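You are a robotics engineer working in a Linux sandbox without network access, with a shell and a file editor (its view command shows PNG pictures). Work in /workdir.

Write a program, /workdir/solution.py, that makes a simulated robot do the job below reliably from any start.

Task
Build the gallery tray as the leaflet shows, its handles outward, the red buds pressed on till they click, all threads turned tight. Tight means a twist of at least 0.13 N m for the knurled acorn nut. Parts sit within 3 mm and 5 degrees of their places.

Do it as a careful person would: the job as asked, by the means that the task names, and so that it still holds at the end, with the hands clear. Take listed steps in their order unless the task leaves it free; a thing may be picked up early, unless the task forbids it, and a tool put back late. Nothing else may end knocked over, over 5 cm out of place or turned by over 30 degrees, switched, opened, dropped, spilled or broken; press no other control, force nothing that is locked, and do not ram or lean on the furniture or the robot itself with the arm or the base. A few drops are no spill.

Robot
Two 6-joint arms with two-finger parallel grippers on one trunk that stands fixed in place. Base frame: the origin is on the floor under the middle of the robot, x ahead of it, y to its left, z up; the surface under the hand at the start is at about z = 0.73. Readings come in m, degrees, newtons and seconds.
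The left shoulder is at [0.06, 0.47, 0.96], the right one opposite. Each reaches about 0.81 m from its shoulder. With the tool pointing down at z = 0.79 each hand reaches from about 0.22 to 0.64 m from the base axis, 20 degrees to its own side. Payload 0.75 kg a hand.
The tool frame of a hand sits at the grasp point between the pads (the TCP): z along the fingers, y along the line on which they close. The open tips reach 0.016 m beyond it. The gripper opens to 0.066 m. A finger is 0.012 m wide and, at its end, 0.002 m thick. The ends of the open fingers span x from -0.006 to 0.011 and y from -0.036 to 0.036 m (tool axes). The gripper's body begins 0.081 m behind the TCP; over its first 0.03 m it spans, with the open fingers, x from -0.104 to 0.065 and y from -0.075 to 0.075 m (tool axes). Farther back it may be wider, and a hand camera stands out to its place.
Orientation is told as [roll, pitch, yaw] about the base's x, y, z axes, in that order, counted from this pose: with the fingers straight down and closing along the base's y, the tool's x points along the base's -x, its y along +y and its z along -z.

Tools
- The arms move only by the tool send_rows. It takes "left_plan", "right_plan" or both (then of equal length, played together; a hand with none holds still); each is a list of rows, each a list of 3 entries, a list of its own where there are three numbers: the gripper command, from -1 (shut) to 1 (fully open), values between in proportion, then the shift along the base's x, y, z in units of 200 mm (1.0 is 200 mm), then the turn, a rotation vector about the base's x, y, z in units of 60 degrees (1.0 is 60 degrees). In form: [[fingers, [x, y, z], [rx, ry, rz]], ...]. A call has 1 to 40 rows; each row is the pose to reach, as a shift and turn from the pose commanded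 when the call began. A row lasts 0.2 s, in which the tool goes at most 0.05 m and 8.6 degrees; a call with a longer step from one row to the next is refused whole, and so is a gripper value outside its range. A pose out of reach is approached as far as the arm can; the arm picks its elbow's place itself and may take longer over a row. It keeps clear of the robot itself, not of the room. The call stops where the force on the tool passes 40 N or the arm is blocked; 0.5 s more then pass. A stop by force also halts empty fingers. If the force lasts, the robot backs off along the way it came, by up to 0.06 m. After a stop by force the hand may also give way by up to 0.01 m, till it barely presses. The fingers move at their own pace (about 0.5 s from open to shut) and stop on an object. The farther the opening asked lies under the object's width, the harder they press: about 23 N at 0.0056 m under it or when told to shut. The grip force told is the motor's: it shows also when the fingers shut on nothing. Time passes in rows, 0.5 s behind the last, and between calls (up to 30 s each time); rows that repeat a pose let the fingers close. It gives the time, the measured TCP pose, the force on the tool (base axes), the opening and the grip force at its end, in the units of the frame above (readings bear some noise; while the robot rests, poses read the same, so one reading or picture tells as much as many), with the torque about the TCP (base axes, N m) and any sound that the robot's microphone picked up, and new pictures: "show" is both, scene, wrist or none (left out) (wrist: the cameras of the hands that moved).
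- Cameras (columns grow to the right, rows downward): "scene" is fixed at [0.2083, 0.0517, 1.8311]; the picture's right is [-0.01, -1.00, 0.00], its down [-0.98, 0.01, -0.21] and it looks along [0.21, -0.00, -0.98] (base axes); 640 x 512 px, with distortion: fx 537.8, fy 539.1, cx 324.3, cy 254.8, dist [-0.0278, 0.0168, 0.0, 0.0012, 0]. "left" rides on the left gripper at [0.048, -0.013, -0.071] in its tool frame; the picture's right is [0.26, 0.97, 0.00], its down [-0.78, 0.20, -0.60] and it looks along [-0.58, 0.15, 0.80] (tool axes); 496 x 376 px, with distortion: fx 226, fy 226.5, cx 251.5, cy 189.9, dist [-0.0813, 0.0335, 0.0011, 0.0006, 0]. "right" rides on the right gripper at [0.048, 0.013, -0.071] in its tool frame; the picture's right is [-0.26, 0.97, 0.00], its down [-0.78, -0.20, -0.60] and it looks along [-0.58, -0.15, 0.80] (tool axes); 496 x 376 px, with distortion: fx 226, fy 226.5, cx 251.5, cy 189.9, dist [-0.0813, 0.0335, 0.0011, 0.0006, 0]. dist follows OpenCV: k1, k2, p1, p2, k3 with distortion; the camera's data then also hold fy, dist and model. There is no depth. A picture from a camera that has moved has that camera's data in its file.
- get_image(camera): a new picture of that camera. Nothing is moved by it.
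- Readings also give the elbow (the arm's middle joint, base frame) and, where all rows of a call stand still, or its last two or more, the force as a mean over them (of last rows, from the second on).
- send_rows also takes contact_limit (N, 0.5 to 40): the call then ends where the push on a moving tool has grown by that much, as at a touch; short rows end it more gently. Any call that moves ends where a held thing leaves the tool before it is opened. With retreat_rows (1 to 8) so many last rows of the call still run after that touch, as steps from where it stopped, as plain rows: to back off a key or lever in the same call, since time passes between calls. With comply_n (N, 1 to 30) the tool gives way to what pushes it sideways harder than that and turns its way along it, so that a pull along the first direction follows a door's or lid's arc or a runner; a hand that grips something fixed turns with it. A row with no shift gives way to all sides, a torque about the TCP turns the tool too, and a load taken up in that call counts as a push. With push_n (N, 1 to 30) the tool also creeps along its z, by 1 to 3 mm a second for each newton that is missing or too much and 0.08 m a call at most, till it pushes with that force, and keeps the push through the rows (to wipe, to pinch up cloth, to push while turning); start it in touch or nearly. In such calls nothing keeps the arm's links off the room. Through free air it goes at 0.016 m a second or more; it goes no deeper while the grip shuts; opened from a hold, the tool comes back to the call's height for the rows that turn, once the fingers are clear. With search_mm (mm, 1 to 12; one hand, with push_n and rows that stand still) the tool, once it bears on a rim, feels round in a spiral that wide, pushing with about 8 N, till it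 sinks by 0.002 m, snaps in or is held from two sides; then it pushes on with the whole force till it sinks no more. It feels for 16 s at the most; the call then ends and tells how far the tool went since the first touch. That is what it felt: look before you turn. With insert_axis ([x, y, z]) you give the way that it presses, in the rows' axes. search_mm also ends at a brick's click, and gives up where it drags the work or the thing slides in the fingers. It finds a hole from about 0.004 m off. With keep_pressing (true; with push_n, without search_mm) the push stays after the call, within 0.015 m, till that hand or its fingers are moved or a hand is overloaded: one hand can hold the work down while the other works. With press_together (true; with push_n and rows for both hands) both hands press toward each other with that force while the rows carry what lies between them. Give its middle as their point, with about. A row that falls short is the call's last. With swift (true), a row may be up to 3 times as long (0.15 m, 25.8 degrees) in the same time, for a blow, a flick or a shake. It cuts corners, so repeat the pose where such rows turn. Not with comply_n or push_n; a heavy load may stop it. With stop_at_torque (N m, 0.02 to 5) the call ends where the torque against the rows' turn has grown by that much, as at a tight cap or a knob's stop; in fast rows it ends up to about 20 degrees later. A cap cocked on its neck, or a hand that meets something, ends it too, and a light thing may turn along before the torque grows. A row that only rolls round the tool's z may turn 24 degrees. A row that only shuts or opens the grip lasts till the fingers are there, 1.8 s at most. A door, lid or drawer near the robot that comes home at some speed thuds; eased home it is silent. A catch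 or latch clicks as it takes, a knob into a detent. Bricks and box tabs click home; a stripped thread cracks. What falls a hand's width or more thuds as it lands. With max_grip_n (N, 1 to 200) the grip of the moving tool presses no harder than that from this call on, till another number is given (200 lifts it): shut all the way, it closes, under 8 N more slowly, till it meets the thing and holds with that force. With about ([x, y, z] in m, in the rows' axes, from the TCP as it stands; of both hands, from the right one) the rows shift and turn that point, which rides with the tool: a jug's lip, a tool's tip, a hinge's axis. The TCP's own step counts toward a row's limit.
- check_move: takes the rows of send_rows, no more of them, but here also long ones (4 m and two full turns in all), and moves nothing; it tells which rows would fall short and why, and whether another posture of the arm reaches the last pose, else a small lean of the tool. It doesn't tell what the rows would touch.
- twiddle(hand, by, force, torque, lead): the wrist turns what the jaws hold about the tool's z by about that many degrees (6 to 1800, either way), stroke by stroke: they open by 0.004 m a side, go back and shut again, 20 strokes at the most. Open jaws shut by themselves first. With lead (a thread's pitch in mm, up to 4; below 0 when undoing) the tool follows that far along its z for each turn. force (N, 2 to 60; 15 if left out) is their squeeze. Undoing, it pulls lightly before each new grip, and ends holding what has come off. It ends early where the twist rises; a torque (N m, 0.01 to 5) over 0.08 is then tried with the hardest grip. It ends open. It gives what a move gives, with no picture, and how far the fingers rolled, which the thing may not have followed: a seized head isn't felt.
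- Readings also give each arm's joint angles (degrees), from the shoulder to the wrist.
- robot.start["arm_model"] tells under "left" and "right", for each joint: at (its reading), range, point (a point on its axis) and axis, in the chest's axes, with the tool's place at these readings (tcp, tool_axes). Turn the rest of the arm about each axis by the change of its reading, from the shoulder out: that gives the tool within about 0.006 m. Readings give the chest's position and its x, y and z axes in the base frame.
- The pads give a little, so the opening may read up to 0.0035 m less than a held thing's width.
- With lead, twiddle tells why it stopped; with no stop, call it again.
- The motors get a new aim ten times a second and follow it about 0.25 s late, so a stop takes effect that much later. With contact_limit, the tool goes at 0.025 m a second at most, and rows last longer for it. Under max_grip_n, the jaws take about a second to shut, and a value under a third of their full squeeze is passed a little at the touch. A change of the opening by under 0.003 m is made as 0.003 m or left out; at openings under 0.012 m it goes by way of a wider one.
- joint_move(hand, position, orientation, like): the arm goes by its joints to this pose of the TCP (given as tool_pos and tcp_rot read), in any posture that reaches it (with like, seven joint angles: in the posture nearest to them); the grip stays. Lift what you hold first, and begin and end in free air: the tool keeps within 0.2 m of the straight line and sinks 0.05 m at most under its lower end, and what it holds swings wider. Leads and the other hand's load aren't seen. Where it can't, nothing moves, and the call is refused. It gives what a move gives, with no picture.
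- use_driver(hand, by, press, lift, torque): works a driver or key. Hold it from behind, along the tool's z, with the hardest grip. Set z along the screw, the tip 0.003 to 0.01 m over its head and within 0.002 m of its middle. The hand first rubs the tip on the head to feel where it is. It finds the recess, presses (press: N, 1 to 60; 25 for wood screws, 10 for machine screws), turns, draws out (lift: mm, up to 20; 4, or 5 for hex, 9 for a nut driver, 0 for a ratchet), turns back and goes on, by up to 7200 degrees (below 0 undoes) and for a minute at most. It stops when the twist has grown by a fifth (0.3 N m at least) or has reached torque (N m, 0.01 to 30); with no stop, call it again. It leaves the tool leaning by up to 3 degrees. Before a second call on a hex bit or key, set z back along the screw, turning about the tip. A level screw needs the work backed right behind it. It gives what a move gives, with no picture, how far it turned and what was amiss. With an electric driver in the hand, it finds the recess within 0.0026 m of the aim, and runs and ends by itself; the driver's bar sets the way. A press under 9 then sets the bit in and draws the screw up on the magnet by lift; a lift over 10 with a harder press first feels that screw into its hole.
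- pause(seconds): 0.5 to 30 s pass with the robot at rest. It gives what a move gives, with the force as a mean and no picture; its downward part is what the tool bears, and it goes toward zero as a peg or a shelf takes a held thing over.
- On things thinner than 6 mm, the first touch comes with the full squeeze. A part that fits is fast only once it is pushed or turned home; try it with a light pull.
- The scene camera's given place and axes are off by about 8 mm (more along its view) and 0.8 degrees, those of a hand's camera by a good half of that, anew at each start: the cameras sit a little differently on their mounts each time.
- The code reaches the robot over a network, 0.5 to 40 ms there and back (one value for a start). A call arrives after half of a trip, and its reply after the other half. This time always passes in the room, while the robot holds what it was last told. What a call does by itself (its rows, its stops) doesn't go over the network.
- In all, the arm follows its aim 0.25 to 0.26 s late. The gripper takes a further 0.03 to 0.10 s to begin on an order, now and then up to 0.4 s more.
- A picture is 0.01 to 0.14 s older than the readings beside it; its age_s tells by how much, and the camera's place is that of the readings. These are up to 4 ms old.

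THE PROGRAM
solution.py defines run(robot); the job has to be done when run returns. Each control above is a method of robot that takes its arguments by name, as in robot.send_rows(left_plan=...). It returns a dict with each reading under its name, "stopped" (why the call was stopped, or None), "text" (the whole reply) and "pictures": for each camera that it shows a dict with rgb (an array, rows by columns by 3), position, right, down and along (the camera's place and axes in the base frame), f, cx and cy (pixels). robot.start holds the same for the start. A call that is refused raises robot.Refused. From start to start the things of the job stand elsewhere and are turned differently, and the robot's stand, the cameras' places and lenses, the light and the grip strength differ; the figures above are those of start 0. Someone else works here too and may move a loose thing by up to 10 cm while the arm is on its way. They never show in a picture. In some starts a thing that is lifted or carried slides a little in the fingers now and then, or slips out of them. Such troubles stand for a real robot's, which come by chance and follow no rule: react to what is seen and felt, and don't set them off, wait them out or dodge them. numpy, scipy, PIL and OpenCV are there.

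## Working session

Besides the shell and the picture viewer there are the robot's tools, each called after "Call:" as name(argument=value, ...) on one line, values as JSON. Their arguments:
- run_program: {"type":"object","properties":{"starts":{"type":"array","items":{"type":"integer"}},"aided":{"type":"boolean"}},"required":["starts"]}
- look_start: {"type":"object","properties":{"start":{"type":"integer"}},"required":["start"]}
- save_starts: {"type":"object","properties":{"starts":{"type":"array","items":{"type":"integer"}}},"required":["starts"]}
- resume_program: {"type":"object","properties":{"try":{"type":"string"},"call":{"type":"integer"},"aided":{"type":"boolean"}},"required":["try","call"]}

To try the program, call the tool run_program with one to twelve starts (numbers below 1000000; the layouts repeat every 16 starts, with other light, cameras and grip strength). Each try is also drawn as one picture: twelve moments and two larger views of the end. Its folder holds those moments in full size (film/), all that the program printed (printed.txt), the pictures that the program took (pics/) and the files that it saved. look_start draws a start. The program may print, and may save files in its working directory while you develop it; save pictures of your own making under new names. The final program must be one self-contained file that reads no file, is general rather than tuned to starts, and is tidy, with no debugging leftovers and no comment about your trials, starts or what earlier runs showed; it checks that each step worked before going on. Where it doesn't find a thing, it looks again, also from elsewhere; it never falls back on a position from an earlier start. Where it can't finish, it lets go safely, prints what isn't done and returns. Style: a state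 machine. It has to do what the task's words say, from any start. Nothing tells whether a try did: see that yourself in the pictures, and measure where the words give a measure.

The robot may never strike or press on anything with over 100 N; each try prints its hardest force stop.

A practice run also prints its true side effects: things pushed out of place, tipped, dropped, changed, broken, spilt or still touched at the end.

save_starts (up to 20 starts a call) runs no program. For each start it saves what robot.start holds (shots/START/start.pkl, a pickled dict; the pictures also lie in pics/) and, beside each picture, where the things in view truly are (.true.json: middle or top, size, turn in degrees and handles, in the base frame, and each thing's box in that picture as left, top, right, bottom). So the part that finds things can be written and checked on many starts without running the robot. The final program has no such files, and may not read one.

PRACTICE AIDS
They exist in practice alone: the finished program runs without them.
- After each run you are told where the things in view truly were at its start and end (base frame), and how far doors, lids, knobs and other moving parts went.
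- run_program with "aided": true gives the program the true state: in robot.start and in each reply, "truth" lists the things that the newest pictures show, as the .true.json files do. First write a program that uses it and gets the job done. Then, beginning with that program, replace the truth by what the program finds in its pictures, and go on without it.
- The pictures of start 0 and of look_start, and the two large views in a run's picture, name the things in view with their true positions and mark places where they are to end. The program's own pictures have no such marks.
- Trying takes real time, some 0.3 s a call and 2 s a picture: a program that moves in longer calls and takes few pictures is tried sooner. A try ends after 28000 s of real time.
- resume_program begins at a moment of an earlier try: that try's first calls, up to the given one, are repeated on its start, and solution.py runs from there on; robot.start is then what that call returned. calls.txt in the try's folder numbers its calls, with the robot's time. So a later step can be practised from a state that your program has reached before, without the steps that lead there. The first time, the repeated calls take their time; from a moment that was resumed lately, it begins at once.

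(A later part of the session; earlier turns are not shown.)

```bash
cd /workdir && cat src/c_view.py src/d_world.py
```

```text
# ---------------------------------------------------------------- pictures

class Segmenter:
    """A small U-net that scores every second pixel of a hand camera's picture for each class."""

    WIDTHS = (24, 40, 56, 72)
    DOWN_BLOCKS = (1, 1, 1, 3)
    UP_BLOCKS = (1, 2, 2)

    def __init__(self):
        widths, sizes = self.WIDTHS, [(4, 3, self.WIDTHS[0])]
        for stage, width in enumerate(widths):
            sizes += [(2, widths[stage - 1], width)] * (stage > 0) + [(3, width, width)] * self.DOWN_BLOCKS[stage]
        for stage in (2, 1, 0):
            sizes += [(1, widths[stage + 1], widths[stage])]
            sizes += [(3, widths[stage], widths[stage])] * self.UP_BLOCKS[stage]
        sizes += [(1, widths[0], 32), (1, 32, HOLE + 1)]
        data, at, self.layers = zlib.decompress(base64.b85decode(''.join(WEIGHTS.split()))), 0, []
        for size, inputs, outputs in sizes:
            scale, bias = np.frombuffer(data, '<f4', 2 * outputs, at).reshape(2, -1)
            steps = np.frombuffer(data, 'i1', size * size * inputs * outputs, at + 8 * outputs)
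            at += 8 * outputs + len(steps)
            self.layers.append((size, steps.reshape(-1, outputs) * scale, bias))

    def __call__(self, rgb):
        layers = iter(self.layers)

        def convolve(x, rectify=True):
            size, weights, bias = next(layers)
            stride = 2 - size % 2
            margin = (size - stride) // 2
            x = np.pad(np.maximum(x, 0) if rectify else x, ((margin, margin), (margin, margin), (0, 0)))
            windows = np.lib.stride_tricks.sliding_window_view(x, (size, size), (0, 1))[::stride, ::stride]
            rows = windows.transpose(0, 1, 3, 4, 2).reshape(-1, len(weights))
            return (rows @ weights + bias).reshape(*windows.shape[:2], -1)

        height, width = rgb.shape[:2]
        x = convolve(np.pad(rgb, ((0, -height % 16), (0, -width % 16), (0, 0)), 'edge').astype('f4') / 64 - 1.7, False)
        skips = []
        for stage, blocks in enumerate(self.DOWN_BLOCKS):
            if stage:
                x = convolve(x)
            for _ in range(blocks):
                x = x + convolve(x)
            skips.append(x)
        for stage in (2, 1, 0):
            x = convolve(x).repeat(2, 0).repeat(2, 1) + skips[stage]
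            for _ in range(self.UP_BLOCKS[stage]):
                x = x + convolve(x)
        return convolve(convolve(x))[:height // 2, :width // 2]


class Outline:
    """Points on the visible outline of a model, with the class inside each and the picture's normal outward."""

    def __init__(self, points, normals, classes, beyond, weights):
        self.points, self.normals, self.classes, self.beyond, self.weights = points, normals, classes, beyond, weights


class View:
    """One picture of a hand camera as class maps of half its size. R and eye are the camera's believed pose."""

    def __init__(self, hand, picture, scores):
        self.hand, self.joints, self.opening = hand, hand.joints.copy(), hand.opening
        self.focal = np.array([picture['f'], picture.get('fy', picture['f'])])
        self.centre = np.array([picture['cx'], picture['cy']])
        self.lens = np.array(picture.get('dist', np.zeros(5)), float)
        self.size = np.array(picture['rgb'].shape[1::-1])
        scores = np.ascontiguousarray(scores.transpose(2, 0, 1))
        self.labels, top = scores.argmax(0), scores.max(0)
        second = np.where(scores == top, -99, scores).max(0)
        self.margins = (scores - np.where(scores == top, second, top)).reshape(-1, scores.shape[2])
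        self.chances = np.exp(np.maximum(scores - top, -30))
        self.chances /= self.chances.sum(0)
        self.R, self.eye = np.eye(3), np.zeros(3)

    def project(self, points):
        seen = (points - self.eye) @ self.R
        x, y = np.moveaxis(seen[..., :2] / np.maximum(seen[..., 2:], 1e-3), -1, 0)
        r2 = np.minimum(x * x + y * y, 4)
        k1, k2, p1, p2, _ = self.lens
        gain = 1 + r2 * (k1 + r2 * k2)
        return self.centre + self.focal * np.stack([x * gain + 2 * p1 * x * y + p2 * (r2 + 2 * x * x),
                                                    y * gain + 2 * p2 * x * y + p1 * (r2 + 2 * y * y)], -1)

    def rays(self, pixels):
        matrix = np.array([[self.focal[0], 0, self.centre[0]], [0, self.focal[1], self.centre[1]], [0, 0, 1]])
        flat = cv2.undistortPointsIter(np.asarray(pixels, float).reshape(-1, 1, 2), matrix, self.lens, None, None,
                                       (cv2.TERM_CRITERIA_COUNT, 10, 0)).reshape(-1, 2)
        return unit(np.c_[flat, np.ones(len(flat))]) @ self.R.T

    def shows(self, points, border=3):
        pixels, ahead = self.project(points), (points - self.eye) @ self.R[:, 2]
        inside = ((pixels > border) & (pixels < self.size - 1 - border)).all(-1)
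        return inside & (ahead > np.maximum(.02, .5 * np.linalg.norm(points - self.eye, axis=-1)))

    def label_at(self, pixels):
        cells = np.clip((pixels + .5) / 2, 0, self.size // 2 - 1).astype(int)
        return self.labels[cells[..., 1], cells[..., 0]]

    def outline(self, model, others, reach):
        """The part of a model's outline that is in the picture, within reach (m) and hidden by nothing."""
        kind, R, p = model
        edges = [s.outline((self.eye - p) @ R) for s in SHAPES[kind]]
        own = np.concatenate([s.points[e] for s, e in zip(SHAPES[kind], edges)])
        spans = np.concatenate([s.spans[e] for s, e in zip(SHAPES[kind], edges)])
        points = own @ R.T + p
        distance = np.linalg.norm(points - self.eye, axis=1)
        keep = self.shows(points) & (distance < reach)
        if kind.startswith('finger'):
            keep &= own[:, 2] > -12 * MM
        if keep.sum() < 6:
            return None
        own, points, distance = own[keep], points[keep], distance[keep]
        pixels = self.project(points)
        along = (self.project(points + spans[keep] @ R.T / 100) - pixels) * 100
        normals = unit(along[:, ::-1] * [1, -1])
        sides = np.stack([pixels - .5 * normals, pixels + .5 * normals], 1)
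        far, classes, which = (a.reshape(-1, 2) for a in cast([model] + others, self.eye, self.rays(sides)))
        flip = (which[:, 1] == 0) & ((which[:, 0] != 0) | (classes[:, 0] == HOLE) | (far[:, 1] < far[:, 0] - 4 * MM))
        normals[flip], classes[flip], which[flip] = -normals[flip], classes[flip, ::-1], which[flip, ::-1]
        keep = (which[:, 0] == 0) & (classes[:, 0] != classes[:, 1]) & (far.min(1) > distance - 4 * MM)
        if not kind.startswith('finger'):
            keep &= (self.label_at(pixels + 2 * normals) != FINGER) | (which[:, 1] == 0) | (classes[:, 1] == FINGER)
            keep &= self.label_at(pixels - 2 * normals) != FINGER
        weights = np.minimum(np.linalg.norm(along, axis=1) / 3, 1.5)
        if weights[keep].sum() < 5:
            return None
        return Outline(own[keep], normals[keep], classes[keep, 0], classes[keep, 1], weights[keep])

    def borders(self, pixels, outline, reach):
        """How far along each normal, within reach (pixels), the inner class ends; nan where it doesn't."""
        steps = np.arange(-np.ceil(reach.max()), np.ceil(reach.max()) + 1)
        probes = pixels[:, None] + steps[:, None] * outline.normals[:, None]
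        cells = np.clip((probes - .5) / 2, 0, self.size // 2 - 1).astype('f4')
        cells[..., 1] += outline.classes[:, None] * len(self.labels)
        margin = cv2.remap(self.margins, cells, None, cv2.INTER_LINEAR)
        ends = (margin[:, :-1] > 0) & (margin[:, 1:] <= 0)
        offsets = steps[:-1] + margin[:, :-1] / np.maximum(margin[:, :-1] - margin[:, 1:], 1e-6)
        offsets = np.where(ends & (abs(offsets) < reach[:, None]), offsets, np.inf)
        offsets = offsets[np.arange(len(pixels)), abs(offsets).argmin(1)]
        past = pixels + (np.nan_to_num(offsets, posinf=0) + 1.5)[:, None] * outline.normals
        covered = (self.label_at(past) == FINGER) & (outline.beyond != FINGER) & (outline.classes != FINGER)
        return np.where(np.isfinite(offsets) & ~covered, offsets, np.nan)


class Fit:
    """A model moved, within its doubt (6 x 6), till its outline lies on the borders of the picture's classes.

    share is how much of the outline then agrees, present how much of it shows the model's classes at all,
    strain how far the move goes against the doubt; information and pull describe the measurement.
    """

    def __init__(self, view, model, doubt, others, reach=.5):
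        kind, self.R, self.p = model
        self.shift, self.size, self.share, self.present, self.strain = np.zeros(6), 0., 0., 0., 0.
        prior = np.diag([0.] * 6 + [1 / .2 ** 2] + [1 / .12 ** 2] * 2)
        prior[:6, :6] = np.linalg.inv(doubt)
        outline, moved = None, np.inf
        for stage in range(8):
            if moved > 1:
                outline, moved = view.outline((kind, self.R, self.p), others, reach), 0
            if outline is None:
                self.size = 0.
                return
            points = outline.points @ self.R.T + self.p
            pixels = view.project(points)
            slope = ((view.project(points + 1e-5 * np.eye(3)[:, None]) - pixels) * outline.normals).sum(-1).T / 1e-5
            J = np.c_[slope, np.cross(points - self.p, slope), np.ones(len(points)), outline.normals]
            spread = np.sqrt(((J[:, :6] @ doubt) * J[:, :6]).sum(1))
            search = np.maximum(np.minimum(3 * spread + 2, 60) * .55 ** stage, 2.5)
            offsets = view.borders(pixels, outline, search)
            found, offsets, step = np.isfinite(offsets), np.nan_to_num(offsets), np.zeros(9)
            for _ in range(4):
                miss = offsets - J @ step
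                weights = found * outline.weights / (.16 * search) ** 2 / (1 + (miss / (.3 * search)) ** 2) / 2
                H, b = J.T @ (J * weights[:, None]), J.T @ (weights * offsets)
                step = np.linalg.solve(H + prior, b - prior[:, :6] @ self.shift)
            b += H[:, :6] @ self.shift
            self.shift += step[:6]
            self.p, self.R = model[2] + self.shift[:3], turn(self.shift[3:]) @ model[1]
            change = abs(J[:, :6] @ step[:6]).max()
            moved += change
            if search.max() <= 2.5 and change < .5:
                break
        self.size = outline.weights.sum()
        self.share = outline.weights @ (found & (abs(offsets - J @ step) < 1.3)) / self.size
        inner = view.label_at(pixels - 1.5 * outline.normals)
        self.present = outline.weights @ np.isin(inner, CLASSES[kind] + [HOLE]) / self.size
        self.strain = self.shift @ prior[:6, :6] @ self.shift
        blur = H[:6, 6:] @ np.linalg.inv((H + prior)[6:, 6:])
        H, b = H[:6, :6] - blur @ H[6:, :6], b[:6] - blur @ b[6:]
        floor = np.linalg.inv(np.eye(6) + H @ np.diag([(.08 * MM) ** 2] * 3 + [(.04 * DEG) ** 2] * 3))
        self.information, self.pull = floor @ H, floor @ b


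# ---------------------------------------------------------------- what is where

def doubt(sideways, upward, tilt, yaw):
    """A pose's covariance in the base's axes from spreads in mm and degrees."""
    return np.diag(np.array([sideways * MM, sideways * MM, upward * MM, tilt * DEG, tilt * DEG, yaw * DEG]) ** 2)


def carried(jacobian, lever):
    """The Jacobian of a pose that rides on another at this lever."""
    return np.r_[jacobian[:3] - skew(lever) @ jacobian[3:], jacobian[3:]]


class Thing:
    """A rigid thing whose pose is held relative to its parent: the base (None), a hand or the frame."""

    def __init__(self, world, kind, R, p, covariance, parent=None):
        self.world, self.kind, self.slots = world, kind, world.take_slots(6)
        self.lost, self.failures = False, 0
        self.put(R, p, covariance, parent)

    def put(self, R, p, covariance, parent=None):
        base_R, base_p = parent.pose() if parent else (np.eye(3), np.zeros(3))
        self.parent, self.own_R, self.own_p = parent, base_R.T @ R, (p - base_p) @ base_R
        self.world.covariance[self.slots] = self.world.covariance[:, self.slots] = 0
        self.loosen(covariance)

    def loosen(self, covariance):
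        axes = np.kron(np.eye(2), self.parent.R if self.parent else np.eye(3))
        self.world.covariance[np.ix_(self.slots, self.slots)] += axes.T @ covariance @ axes

    def pose(self):
        if not self.parent:
            return self.own_R, self.own_p
        R, p = self.parent.pose()
        return R @ self.own_R, p + R @ self.own_p

    @property
    def R(self):
        return self.pose()[0]

    @property
    def p(self):
        return self.pose()[1]

    @property
    def middle(self):
        R, p = self.pose()
        return p + R[:, 2] * HEIGHT.get(self.kind, 0) / 2

    def model(self):
        return (self.kind, *self.pose())

    def cloud(self):
        R, p = self.pose()
        return CLOUDS[self.kind] @ R.T + p

    def jacobian(self):
        if self.parent:
            R = self.parent.R
            J = carried(self.parent.jacobian(), R @ self.own_p)
        else:
            R, J = np.eye(3), np.zeros((6, len(self.world.covariance)))
        J[:, self.slots] += np.kron(np.eye(2), R)
        return J

    def correct(self, change):
        self.own_p, self.own_R = self.own_p + change[:3], turn(change[3:]) @ self.own_R


class World:
    """One Kalman filter over the arms' errors, the cameras' mounts and the poses of all things."""

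    def __init__(self):
        self.covariance = np.zeros((300, 300))
        self.free_slots = list(range(300))
        self.hands, self.things, self.mat = [], [], None

    def take_slots(self, count):
        taken, self.free_slots = self.free_slots[:count], self.free_slots[count:]
        return taken

    def add(self, kind, R, p, covariance):
        self.things.append(Thing(self, kind, R, p, covariance))
        return self.things[-1]

    def forget(self, thing):
        if thing.kind in RADIUS or thing.kind == 'handle':
            if thing in self.things:
                self.things.remove(thing)
                self.free_slots += thing.slots
        thing.lost = True

    def known(self, *kinds):
        return [t for t in self.things if (t.kind in kinds or not kinds) and not t.lost
                and not (t.parent and t.parent.lost)]

    def loose(self, *kinds):
        return [t for t in self.known(*kinds) if not t.parent]

    def floor_at(self, p, margin=0.):
        """The height of the mat or the table under p; the mat counts as wider by margin."""
        on_mat = (abs((p - self.mat.p) @ self.mat.R)[:2] < BOARD + margin).all()
        return MAT_TOP if on_mat else TABLE_TOP

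    def measure(self, J, information, pull):
        cross = self.covariance @ J.T
        gain = cross @ np.linalg.inv(np.eye(len(J)) + information @ J @ cross)
        self.covariance -= gain @ information @ cross.T
        self.covariance = (self.covariance + self.covariance.T) / 2
        change = gain @ pull
        for node in self.hands + [h.camera for h in self.hands] + self.things + [self.mat] * bool(self.mat):
            node.correct(change[node.slots])

    def enter(self, view):
        """Sets the view's hand as it stood when the picture was taken."""
        view.hand.stand_at(view.joints, view.opening)
        view.R, view.eye = view.hand.camera.pose()

    def models(self, view, without=None):
        things = [t for t in self.known() + view.hand.fingers if t is not without]
        return [t.model() for t in things if t.kind not in RADIUS or view.shows(t.middle, -60)]

    def relative(self, view, thing):
        """The Jacobian and the covariance of a thing's pose as the camera sees it."""
        J = thing.jacobian() - carried(view.hand.camera.jacobian(), thing.p - view.eye)
        return J, J @ self.covariance @ J.T + doubt(.03, .03, .02, .02)

    def track(self, view, thing):
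        """Measures a known thing in the view; follows it if it was nudged and forgets it if it is gone."""
        view.R, view.eye = view.hand.camera.pose()
        small, fixed = thing.kind in RADIUS, thing is self.mat or thing in view.hand.fingers
        J, spread = self.relative(view, thing)
        others, reach = self.models(view, thing), .33 if small else .5
        fit = Fit(view, thing.model(), spread, others, reach)
        if not fit.size:
            return fit
        root = thing.parent if thing.kind in ('plate', 'rail') and isinstance(thing.parent, Thing) else thing
        if (fit.share < .6 or fit.strain > 22) and not fixed and not isinstance(root.parent, Thing):
            nudge = doubt(4, 3, 12, 20) if small else doubt(4, 4, 5, 3) if root.parent else doubt(6, .5, .4, 3)
            second = Fit(view, thing.model(), spread + nudge, others, reach)
            if second.share > max(.6, fit.share + (.12 if fit.strain < 22 else -.05)) and second.size > 8:
                root.loosen(nudge)
                fit = second
            fit.present = max(fit.present, second.present if second.share > .45 else 0)
        if fit.share > .5 and fit.strain < 40:
            self.measure(J, fit.information, fit.pull)
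        elif not fixed and not thing.parent and (fit.present < .25 and fit.size > 10 if small else
                                                 fit.share < .25 and fit.present < .4 and fit.size > 70):
            self.forget(thing)
        return fit

    def observe(self, view):
        """Takes in all that a view shows; returns the fit of each thing in it."""
        self.enter(view)
        order = ['finger+', 'finger-', 'mat', 'plate', 'rail', 'frame', 'handle']
        things = sorted(view.hand.fingers + [self.mat] + self.known(),
                        key=lambda t: (t.parent is view.hand and t.kind in COUNT, (order + [t.kind]).index(t.kind)))
        fits = {t: self.track(view, t) for t in things if t.kind not in RADIUS or view.shows(t.middle, -10)}
        self.enter(view)
        for thing in self.loose(*RADIUS):
            if thing in fits and fits[thing].size and fits[thing].share < .85 and norm(thing.p - view.eye) < .26:
                self.reconsider(view, thing)
        for kind in RADIUS:
            self.spot(view, kind)
        return {t: fit for t, fit in fits.items() if fit.size}

    def resting_poses(self, kind, eye, ray):
        """The poses, with their doubts, in which a small part whose middle lies on this ray may rest."""
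        def at_height(z):
            return eye + ray * (z - eye[2]) / ray[2]

        floors = {self.floor_at(at_height(MAT_TOP + 8 * MM), margin) for margin in (-10 * MM, 10 * MM)}
        spread = doubt(3, 1.5 * len(floors), 5 * len(floors), 12)
        for plate in self.known('plate'):
            height = plate.p[2] + 2.5 * MM
            if (abs((at_height(height + 8 * MM) - plate.p) @ plate.R)[:2] < [.13, .09]).all() and height < .78:
                floors = {height}
        axes = [UP] + [np.sin(tilt * DEG) * level(angle * DEG) + np.cos(tilt * DEG) * UP
                       for tilt in RESTING_TILTS[kind]
                       for angle in range(0, 180 if tilt == 90 and kind in ('baluster', 'rosette') else 360, 30)]
        for axis in axes:
            R = swing(UP, axis)
            rise = -((CLOUDS[kind] - UP * HEIGHT[kind] / 2) @ R[2]).min()
            for floor in floors:
                yield R, at_height(floor + rise) - axis * HEIGHT[kind] / 2, spread

    def guess(self, view, kind, pixel, others, rival=None):
        """The best pose of a small part near this pixel, with its doubt; None if none fits or beats the rival."""
        ray = view.rays(pixel)[0]
        distance = (MAT_TOP + 8 * MM - view.eye[2]) / min(ray[2], -1e-3)
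        if not .05 < distance < .36:
            return None
        half = int(view.focal[0] / 2 * .017 / distance / (ray @ view.R[:, 2]) ** 1.5) + 2
        slide = half // 2
        cells = np.round((pixel - .5) / 2).astype(int) + np.stack(np.meshgrid(*[np.arange(-half - slide,
                                                                                         half + slide + 1)] * 2), -1)
        held = np.clip(cells, 0, view.size // 2 - 1)
        rays = view.rays(cells * 2 + .5).reshape(*cells.shape[:2], 3)
        chances = view.chances[:, held[..., 1], held[..., 0]]
        small = [m for m in others if m[0] in RADIUS]
        hidden = (cells != held).any(-1) | (cast(small, view.eye, rays.reshape(-1, 3))[2] >= 0).reshape(cells.shape[:2])
        classes, own = CLASSES[kind] + [HOLE], chances[CLASSES[kind]].sum(0)
        gains = np.stack([np.where(hidden, -.3, np.log((chances[c] + .15 * own + .7 * chances[FINGER] + .03)
                                                       / (1.03 - own - .5 * chances[HOLE]))) for c in classes], -1)

        def painted(R, p, window):
            met = cast([(kind, R, p)], view.eye, window.reshape(-1, 3))[1].reshape(window.shape[:2])
            return (met[..., None] == classes).astype('f4')

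        ranked = []
        for R, p, spread in self.resting_poses(kind, view.eye, ray):
            scores = cv2.matchTemplate(gains.astype('f4'), painted(R, p, rays[slide:-slide, slide:-slide]),
                                       cv2.TM_CCORR)
            row, column = np.unravel_index(scores.argmax(), scores.shape)
            before, after = rays[half + slide, half + slide], rays[half + row, half + column]
            drop = p[2] + R[2, 2] * HEIGHT[kind] / 2 - view.eye[2]
            ranked.append((scores.max(), R, p + drop * (after / after[2] - before / before[2]), spread))
        ranked.sort(key=lambda entry: -entry[0])
        best, result = (painted(*rival, rays) * gains).sum() * 1.04 if rival else 0, None
        for _, R, p, spread in ranked[:3]:
            fit = Fit(view, (kind, R, p), spread, others)
            score = (painted(fit.R, fit.p, rays) * gains).sum() - fit.strain * 2
            if fit.share > .6 and fit.size > 9 and score > max(best, 0):
                best, result = score, (fit.R, fit.p, spread)
        return result

    def reconsider(self, view, thing):
        better = self.guess(view, thing.kind, view.project(thing.middle), self.models(view, thing), thing.pose())
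        if better:
            thing.put(*better)
            self.track(view, thing)

    def spot(self, view, kind):
        """Adds the small parts of this kind that the view shows and no known thing explains."""
        mask = np.isin(view.labels, CLASSES[kind])
        mask |= (view.labels == HOLE) & (cv2.dilate(mask.astype('u1'), np.ones((7, 7))) > 0)
        for _ in range(8):
            if len(rows) < 20:
                return
            explaining = [t.model() for t in self.known('handle', *RADIUS)]
            mask[rows, columns] = cast(explaining, view.eye, view.rays(np.c_[columns, rows] * 2 + .5))[2] < 0
            depth = cv2.GaussianBlur(cv2.distanceTransform(np.pad(mask, 1).astype('u1'), cv2.DIST_L2, 3), (0, 0), 1.5)
            if depth.max() < 1.6:
                return
            row, column = np.array(np.unravel_index(depth.argmax(), depth.shape)) - 1
            found = self.guess(view, kind, np.array([column, row]) * 2 + .5, self.models(view))
            if found and len(self.free_slots) > 30:
                middle = found[1] + found[0][:, 2] * HEIGHT[kind] / 2
                for old in self.loose(*RADIUS):
                    if norm(old.middle - middle) < 12 * MM:
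                        self.forget(old)
                self.track(view, self.add(kind, *found))
            rows, columns = np.ogrid[:mask.shape[0], :mask.shape[1]]
            mask &= np.hypot(rows - row, columns - column) > 1.5 * depth.max() + 1

    def plan_view(self, views, layers, step):
        """For each (class, height) a map from above, over all views: 1 where it shows, -1 where it doesn't."""
        x, y = np.meshgrid(np.arange(.05, .9, step), np.arange(-.75, .85, step), indexing='ij')
        maps = []
        for wanted, height in layers:
            points, total, weight = np.stack([x, y, np.full(x.shape, height)], -1), 0, .15
            for view in views:
                self.enter(view)
                cells = ((view.project(points) - .5) / 2).astype('f4')
                against = view.chances[OTHER] + (wanted != MAT) * view.chances[MAT]
                near = view.shows(points) * np.minimum(.3 / np.linalg.norm(points - view.eye, axis=-1), 1) ** 4
                pro, contra = (cv2.remap(m, cells, None, cv2.INTER_LINEAR) for m in (view.chances[wanted], against))
                total, weight = total + near * (pro - contra), weight + near * (pro + contra)
            maps.append(total / weight)
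        return np.dstack(maps).astype('f4'), np.array([x[0, 0], y[0, 0]])

    def match(self, kind, views, layers, floor, step, yaws):
        """The level pose at which a large part fits the views best, and the share of it that they confirm."""
        evidence, corner = self.plan_view(views, [(c, floor + z) for c, z in layers], step)
        for thing in self.known(kind):
            for x, y in (thing.cloud()[:, :2] - corner) / step:
                cv2.circle(evidence, (int(y), int(x)), 2, (0,) * 4, -1)
        half = int(np.linalg.norm(CLOUDS[kind][:, :2], axis=1).max() / step) + 1
        x, y = np.mgrid[-half:half + 1, -half:half + 1] * step
        rays = unit(np.c_[x.ravel(), y.ravel(), np.full(x.size, -3.)])
        met = cast([(kind, np.eye(3), np.zeros(3))], 3 * UP, rays)[1].reshape(x.shape)
        stencil = (met[..., None] == [c for c, _ in layers]).astype('f4')
        evidence, best = np.pad(evidence, ((half, half), (half, half), (0, 0))), (-1,)
        for yaw in yaws:
            turned = cv2.warpAffine(stencil, cv2.getRotationMatrix2D((half, half), yaw, 1), x.shape)
            scores = cv2.matchTemplate(evidence, turned.reshape(stencil.shape), cv2.TM_CCORR) / stencil.sum()
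            if scores.max() > best[0]:
                best = scores.max(), rot_z(yaw * DEG), np.r_[
                    corner + step * np.array(np.unravel_index(scores.argmax(), scores.shape)), floor]
        return best

    def calibrate(self, views):
        """Finds the mat in the first views and, from it and the fingers, the errors of arms and cameras."""
        score, R, p = self.match('mat', views, [(MAT, 0)], MAT_TOP, 8 * MM, range(0, 180, 3))
        if score < .25:
            return False
        self.mat = Thing(self, 'mat', R, p, doubt(20, .1, .03, 2))
        start = self.covariance.copy()
        for _ in range(3):
            self.covariance = start.copy()
            for view in views:
                self.enter(view)
                for thing in view.hand.fingers + [self.mat]:
                    self.track(view, thing)
        return True

    def locate(self, kind, views):
        """Looks in the views for a large part that isn't known; returns whether it found one."""
        layers = {'frame': [(FRAME_TOP, 22 * MM)], 'plate': [(FLOOR, 2.5 * MM)], 'rail': [(RAIL_TOP, 12 * MM)],
                  'handle': [(HANDLE_TOP, 8 * MM), (LOOP, 23 * MM)]}[kind]
        yaws = range(0, 360, 8) if kind == 'handle' else range(0, 180, 4)
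        score, R, p = self.match(kind, views, layers, MAT_TOP, 3 * MM, yaws)
        if score < .2:
            return False
        spread = doubt(4, 4, 4 if kind == 'handle' else 2.5, 3)
        thing = next((t for t in self.things if t.kind == kind and t.lost), None) or self.add(kind, R, p, spread)
        for _ in range(2):
            thing.put(R, p, spread)
            fits = []
            for view in sorted(views, key=lambda v: norm(v.eye - p)):
                self.enter(view)
                thing.lost = False
                fits.append(self.track(view, thing))
                if thing not in self.things:
                    return False
            R, p = thing.pose()
        thing.lost = False
        if sum(f.size * f.share for f in fits) < max(.5 * sum(f.size for f in fits), 40):
            self.forget(thing)
        return not thing.lost
```

```bash
cd /workdir && cat src/e_arm.py && cat build.py o1.py
```

```text
# ---------------------------------------------------------------- the arms

LINKS = np.array([[0, 0, 0], [.0595, 0, .3], [0, 0, .2], [0, 0, .1], [0, 0, .1048], [0, 0, .095]])
LOWEST = np.array([-170, -95, 32, -120, 12, -168]) * DEG
HIGHEST = np.array([170, 67, 165, 120, 120, 168]) * DEG
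DOWN = np.diag([-1., 1., -1.])
WIDE_OPEN = .066


class Setback(Exception):
    """A step didn't work out; the state machine goes on from what it then sees."""


class Hand:
    """An arm with its gripper and camera. Poses are true ones: the joints' readings plus the learnt errors."""

    def __init__(self, robot, world, side):
        self.robot, self.world, self.side, self.sign = robot, world, side, -1 if side == 'left' else 1
        self.shoulder = np.array([.06, -self.sign * .47, .96])
        self.slots, self.errors = world.take_slots(15), np.zeros(15)
        self.lost, self.held, self.grip, self.fingers = False, None, 1., []
        self.read(robot.start)
        self.aim, self.sag, self.last_look = self.chain(self.joints)[:2], np.zeros(6), self.joints
        self.wander = np.array([.6 * MM] * 3 + [.2 * DEG] * 3) ** 2
        world.hands.append(self)
        world.covariance[self.slots, self.slots] = np.r_[(np.array([1, .5, .6, 2.8, 1.8, 2.6]) * DEG) ** 2,
                                                         (np.array([5, 2.5, 2]) * MM) ** 2, self.wander]
        picture, (R, p) = robot.start['pictures'][side], self.pose()
        left, _, right = np.linalg.svd(np.c_[picture['right'], picture['down'], picture['along']])
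        self.camera = Thing(world, 'camera', left @ right, np.array(picture['position']), doubt(4, 4, .4, .4), self)
        self.fingers = [Thing(world, 'finger' + end, R, p, np.zeros((6, 6)), self) for end in '+-']
        self.read(robot.start)

    def chain(self, joints):
        """The tool's axes and place by the readings alone, and each joint's axis and place."""
        R, p, axes, places = np.eye(3), self.shoulder, [], []
        for angle, axis, link in zip(joints, 'zyyzyz', LINKS):
            axes.append(R[:, 2] * self.sign if axis == 'z' else R[:, 1])
            places.append(p)
            R = R @ (rot_z(self.sign * angle) if axis == 'z' else rot_y(angle))
            p = p + R @ link
        return R, p, np.array(axes), np.array(places)

    def inverse(self, R, p):
        wrist = p - (LINKS[4, 2] + LINKS[5, 2]) * R[:, 2] - self.shoulder
        far, upper, fore = norm(wrist), norm(LINKS[1]), LINKS[2, 2] + LINKS[3, 2]
        lean = np.arctan2(np.hypot(wrist[0], wrist[1]), wrist[2])
        first = lean - np.arccos(min((upper ** 2 + far ** 2 - fore ** 2) / (2 * upper * far), 1))
        second = lean + np.arccos(min((fore ** 2 + far ** 2 - upper ** 2) / (2 * fore * far), 1))
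        first -= np.arctan2(LINKS[1, 0], LINKS[1, 2])
        W = (rot_z(heading(wrist)) @ rot_y(second)).T @ R
        return np.array([self.sign * heading(wrist), first, second - first, self.sign * heading(W[:, 2]),
                         tilt_of(W), self.sign * np.arctan2(W[2, 1], -W[2, 0])])

    def solve(self, R, p, near=None):
        """The readings at which the tool truly has this pose."""
        joints = self.inverse(turn(-self.errors[12:]) @ R, p - self.errors[6:9] - self.errors[9:12]) - self.errors[:6]
        middle = 0 if near is None else near[5]
        joints[5] = (joints[5] - middle + np.pi) % (2 * np.pi) - np.pi + middle
        return joints

    def ease(self, R, p):
        """How far (rad) the joints stay from their limits at this pose; below 0 it is out of reach."""
        joints = self.solve(R, p)
        return min((joints - LOWEST).min(), (HIGHEST - joints).min())

    def pose(self):
        R, p = self.chain(self.joints + self.errors[:6])[:2]
        return turn(self.errors[12:]) @ R, p + self.errors[6:9] + self.errors[9:12]

    @property
    def R(self):
        return self.pose()[0]

    @property
    def p(self):
        return self.pose()[1]

    def jacobian(self):
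        _, p, axes, places = self.chain(self.joints + self.errors[:6])
        J = np.zeros((6, len(self.world.covariance)))
        J[:, self.slots] = np.c_[np.r_[np.cross(axes, p - places).T, axes.T], np.eye(6)[:, :3], np.eye(6)]
        return J

    def correct(self, change):
        self.errors += change

    def forget_posture(self, kept):
        """Lets the part of the error that goes with posture and load fade."""
        slots, covariance = self.slots[9:], self.world.covariance
        self.errors[9:] *= kept
        covariance[slots] *= kept
        covariance[:, slots] *= kept
        covariance[slots, slots] += (1 - kept ** 2) * self.wander

    def stand_at(self, joints, opening):
        moved = norm((joints - self.last_look) * [1, 1, 1, .6, .6, .25])
        self.forget_posture(np.exp(-(moved / .45) ** 2 - moved / 2))
        self.last_look = joints
        self.set_readings(joints, opening)

    def set_readings(self, joints, opening):
        self.joints, self.opening = joints, opening
        for finger_, end in zip(self.fingers, (1, -1)):
            finger_.own_p = np.array([0, end * opening / 2, 0])

    def read(self, reply):
        """Takes the readings; the tool's place, which is told more finely, sharpens the joints' angles."""
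        self.reply, name = reply, self.side + '_'
        R = Rotation.from_euler('xyz', reply[name + 'tcp_rot'], degrees=True).as_matrix() @ DOWN
        joints = np.delete(reply[name + 'joint angles'], 2) * DEG
        rough_R, rough_p, axes, places = self.chain(joints)
        J = np.r_[np.cross(axes, rough_p - places).T / (.1 * MM), axes.T / (.06 * DEG), np.eye(6) / (.04 * DEG)]
        miss = np.r_[(reply[name + 'tool_pos'] - rough_p) / (.1 * MM), turn_of(R @ rough_R.T) / (.06 * DEG), [0] * 6]
        self.set_readings(joints + np.linalg.lstsq(J, miss, rcond=None)[0], reply[name + 'opening'])
        self.force = np.array(reply[name + 'force'])
        self.twist = -(reply[name + 'wrist_torque'] @ R[:, 2])

    def send(self, rows, aim, **options):
        try:
            reply = self.robot.send_rows(**{self.side + '_plan': rows}, **options)
        except self.robot.Refused as refusal:
            raise Setback(f'a move was refused: {refusal}')
        self.read(reply)
        self.aim = aim
        if reply['stopped']:
            self.aim, self.sag = self.chain(self.joints)[:2], np.zeros(6)
            if 'stop_at_torque' not in options or 'left the tool' in reply['stopped']:
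                raise Setback(reply['stopped'])
        return reply

    def follow(self, path):
        """Plays a path of joint readings, each joint led by the play that its friction leaves it."""
        out = np.hypot(*(self.chain(path[-1])[1] - self.shoulder)[:2])
        play = np.array([.31, max(1.85 * out - .26, .25), .36, .25, .05, .35]) * DEG
        lead = self.inverse(*self.aim) + self.sag - self.joints
        lead = np.clip(((lead + np.pi) % (2 * np.pi) - np.pi) / play, -1, 1)
        aims, last = [], len(path) - 1
        for index in range(last):
            ahead = path[min(index + 3, last)] - path[max(min(index, last - 3), 0)]
            lead = np.where(abs(ahead) > np.array([.04, .04, .05, .08, .06, .1]) * DEG, np.sign(ahead), lead / 2)
            aims.append(path[index + 1] - self.sag + lead * play)
        poses, told = [self.chain(joints)[:2] for joints in aims], ''
        while poses:
            (R0, p0), rows = self.aim, []
            while poses and len(rows) < 40 and (not rows or norm(rows[-1][2]) < 2.7):
                R, p = poses.pop(0)
                rows.append([self.grip, ((p - p0) / .2).tolist(), (turn_of(R @ R0.T) / (60 * DEG)).tolist()])
            told += self.send(rows, (R, p))['text']
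        if not self.touching:
            lag = self.joints - aims[-1]
            gain = 1 if abs(path[-1] - path[0]).max() > 2 * DEG else .6
            self.sag = np.where(abs(lead) == 1, self.sag + gain * (lag + lead * play - self.sag),
                                np.clip(self.sag, lag - 1.2 * play, lag + 1.2 * play))
        return told

    def leg(self, start, R, p, pace, straight=True):
        """The joint readings, row by row, from start to a pose; pace is in m a row."""
        goal = self.solve(R, p, start if straight and norm(turn_of(self.chain(start)[0] @ R.T)) < .3 else None)
        if min((goal - LOWEST).min(), (HIGHEST - goal).min()) < -9 * DEG:
            raise Setback('a pose is out of reach')
        first, last = self.chain(start)[1], self.chain(goal)[1]

        def between(part):
            joints = start + (goal - start) * part
            turned, curved = self.chain(joints)[:2]
            direct = first + (last - first) * part
            place = direct if straight else np.r_[curved[:2], direct[2]]
            found = self.inverse(turned, place)
            found[5] += 2 * np.pi * np.round((joints[5] - found[5]) / (2 * np.pi))
            return found if found[4] > 6 * DEG and abs(found - joints).max() < .5 else joints

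        probes = [self.chain(between(part))[:2] for part in np.linspace(0, 1, 9)]
        length = 8 * max(norm(b[1] - a[1]) for a, b in zip(probes, probes[1:]))
        angle = 8 * max(norm(turn_of(b[0] @ a[0].T)) for a, b in zip(probes, probes[1:]))
        rows = max(length / pace, angle / (min(pace / .03, 1) ** .5 * 7 * DEG))
        if rows < 1 and length < 6 * MM:
            return [between(.7), goal]
        count = int(np.ceil(rows)) + 2
        speeds = np.minimum(np.minimum(np.arange(1, count + 1) / 1.6, np.arange(count, 0, -1) ** 1.5 / 4), 1)
        return [between(part) for part in np.cumsum(speeds) / speeds.sum()]

    def go(self, *legs, touching=False):
        """Runs through legs (R, p, pace[, straight]); returns what the robot told."""
        path, self.touching = [self.joints], touching
        for leg in legs:
            path += self.leg(path[-1], *leg)
        return self.follow(np.array(path))

    def settle(self, R, p, tolerance, tries=3):
        for _ in range(tries):
            if norm((p - self.p) * [1, 1, .5]) < tolerance and norm(turn_of(R @ self.R.T)) < tolerance / .06:
                return
            self.go((R, p, .02))

    def set_grip(self, width):
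        """Opens to this width, or shuts with None, in the rows that follow."""
        self.grip = -1. if width is None else float(np.clip(2 * width / WIDE_OPEN - 1, -1, 1))

    def work_fingers(self, width):
        self.set_grip(width)
        self.send([[self.grip, [0, 0, 0], [0, 0, 0]]], self.aim)

    def roll(self, angle, step=23.8 * DEG, **options):
        """Turns the tool about its own axis: clockwise, seen from behind, for an angle above 0."""
        R, p = self.aim
        angles = np.linspace(0, angle, int(np.ceil(abs(angle) / step)) + 1)[1:]
        rows = [[self.grip, [0, 0, 0], (R[:, 2] * a / (60 * DEG)).tolist()] for a in angles]
        return self.send(rows, (R @ rot_z(angle), p), **options)
import glob,pickle,numpy as np,zlib,base64,sys,os
def blob(f):
    out=b''
    for w in pickle.load(open(f,'rb')):
        sc=np.maximum(abs(w[:-1]).max(0),1e-8)/63;out+=np.r_[sc,w[-1]].astype('<f4').tobytes()+np.round(w[:-1]/sc).astype('i1').tobytes()
    s=base64.b85encode(zlib.compress(out,9)).decode();return '\n'.join(s[i:i+118] for i in range(0,len(s),118))
wf=open('v/current').read().strip()
src=''.join(open(f).read() for f in sorted(glob.glob('src/[a-z]_*.py')))
src+='\n\n# The segmenter\'s weights: per layer float32 scales and biases, then int8 steps; deflated, in base 85.\nWEIGHTS = r"""\n'+blob(wf)+'\n"""\n'
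open(sys.argv[1] if len(sys.argv)>1 else 'core.py','w').write(src);print(len(src),wf)
"""offline replay of logged pictures through the world filter"""
import sys,pickle,time,numpy as np,cv2,types,mont
from core import *
np.set_printoptions(linewidth=200,suppress=True,precision=2)
PAL=np.array([[0,0,0],[60,60,60],[0,90,0],[255,220,150],[160,120,60],[255,0,255],[120,40,40],[255,140,0],[255,255,0],[150,150,0],[180,220,255],[70,100,160],[0,200,200],[0,0,255],[255,255,255],[255,170,200],[150,70,120],[0,255,0],[0,140,90],[200,255,120],[255,0,0],[130,0,60],[90,0,160]],'u1')
seg=Segmenter()
if __name__=='__main__':
    import glob;rng=np.random.default_rng(int(sys.argv[1]));F=sorted(glob.glob(sys.argv[2] if len(sys.argv)>2 else 'ds/*.npy'));ims=[]
    for f in rng.choice(F,4):
        a=np.load(f);t=time.time();s=seg(a[...,:3]);print(f,time.time()-t);L=cv2.resize(s,None,fx=2,fy=2).argmax(2);lab=np.r_[PAL,np.full((233,3),128,'u1')][a[...,3]];ims+=[a[...,2::-1],PAL[L][...,::-1],lab[...,::-1]]
    mont.mont(ims,3,'v/m.png')
```

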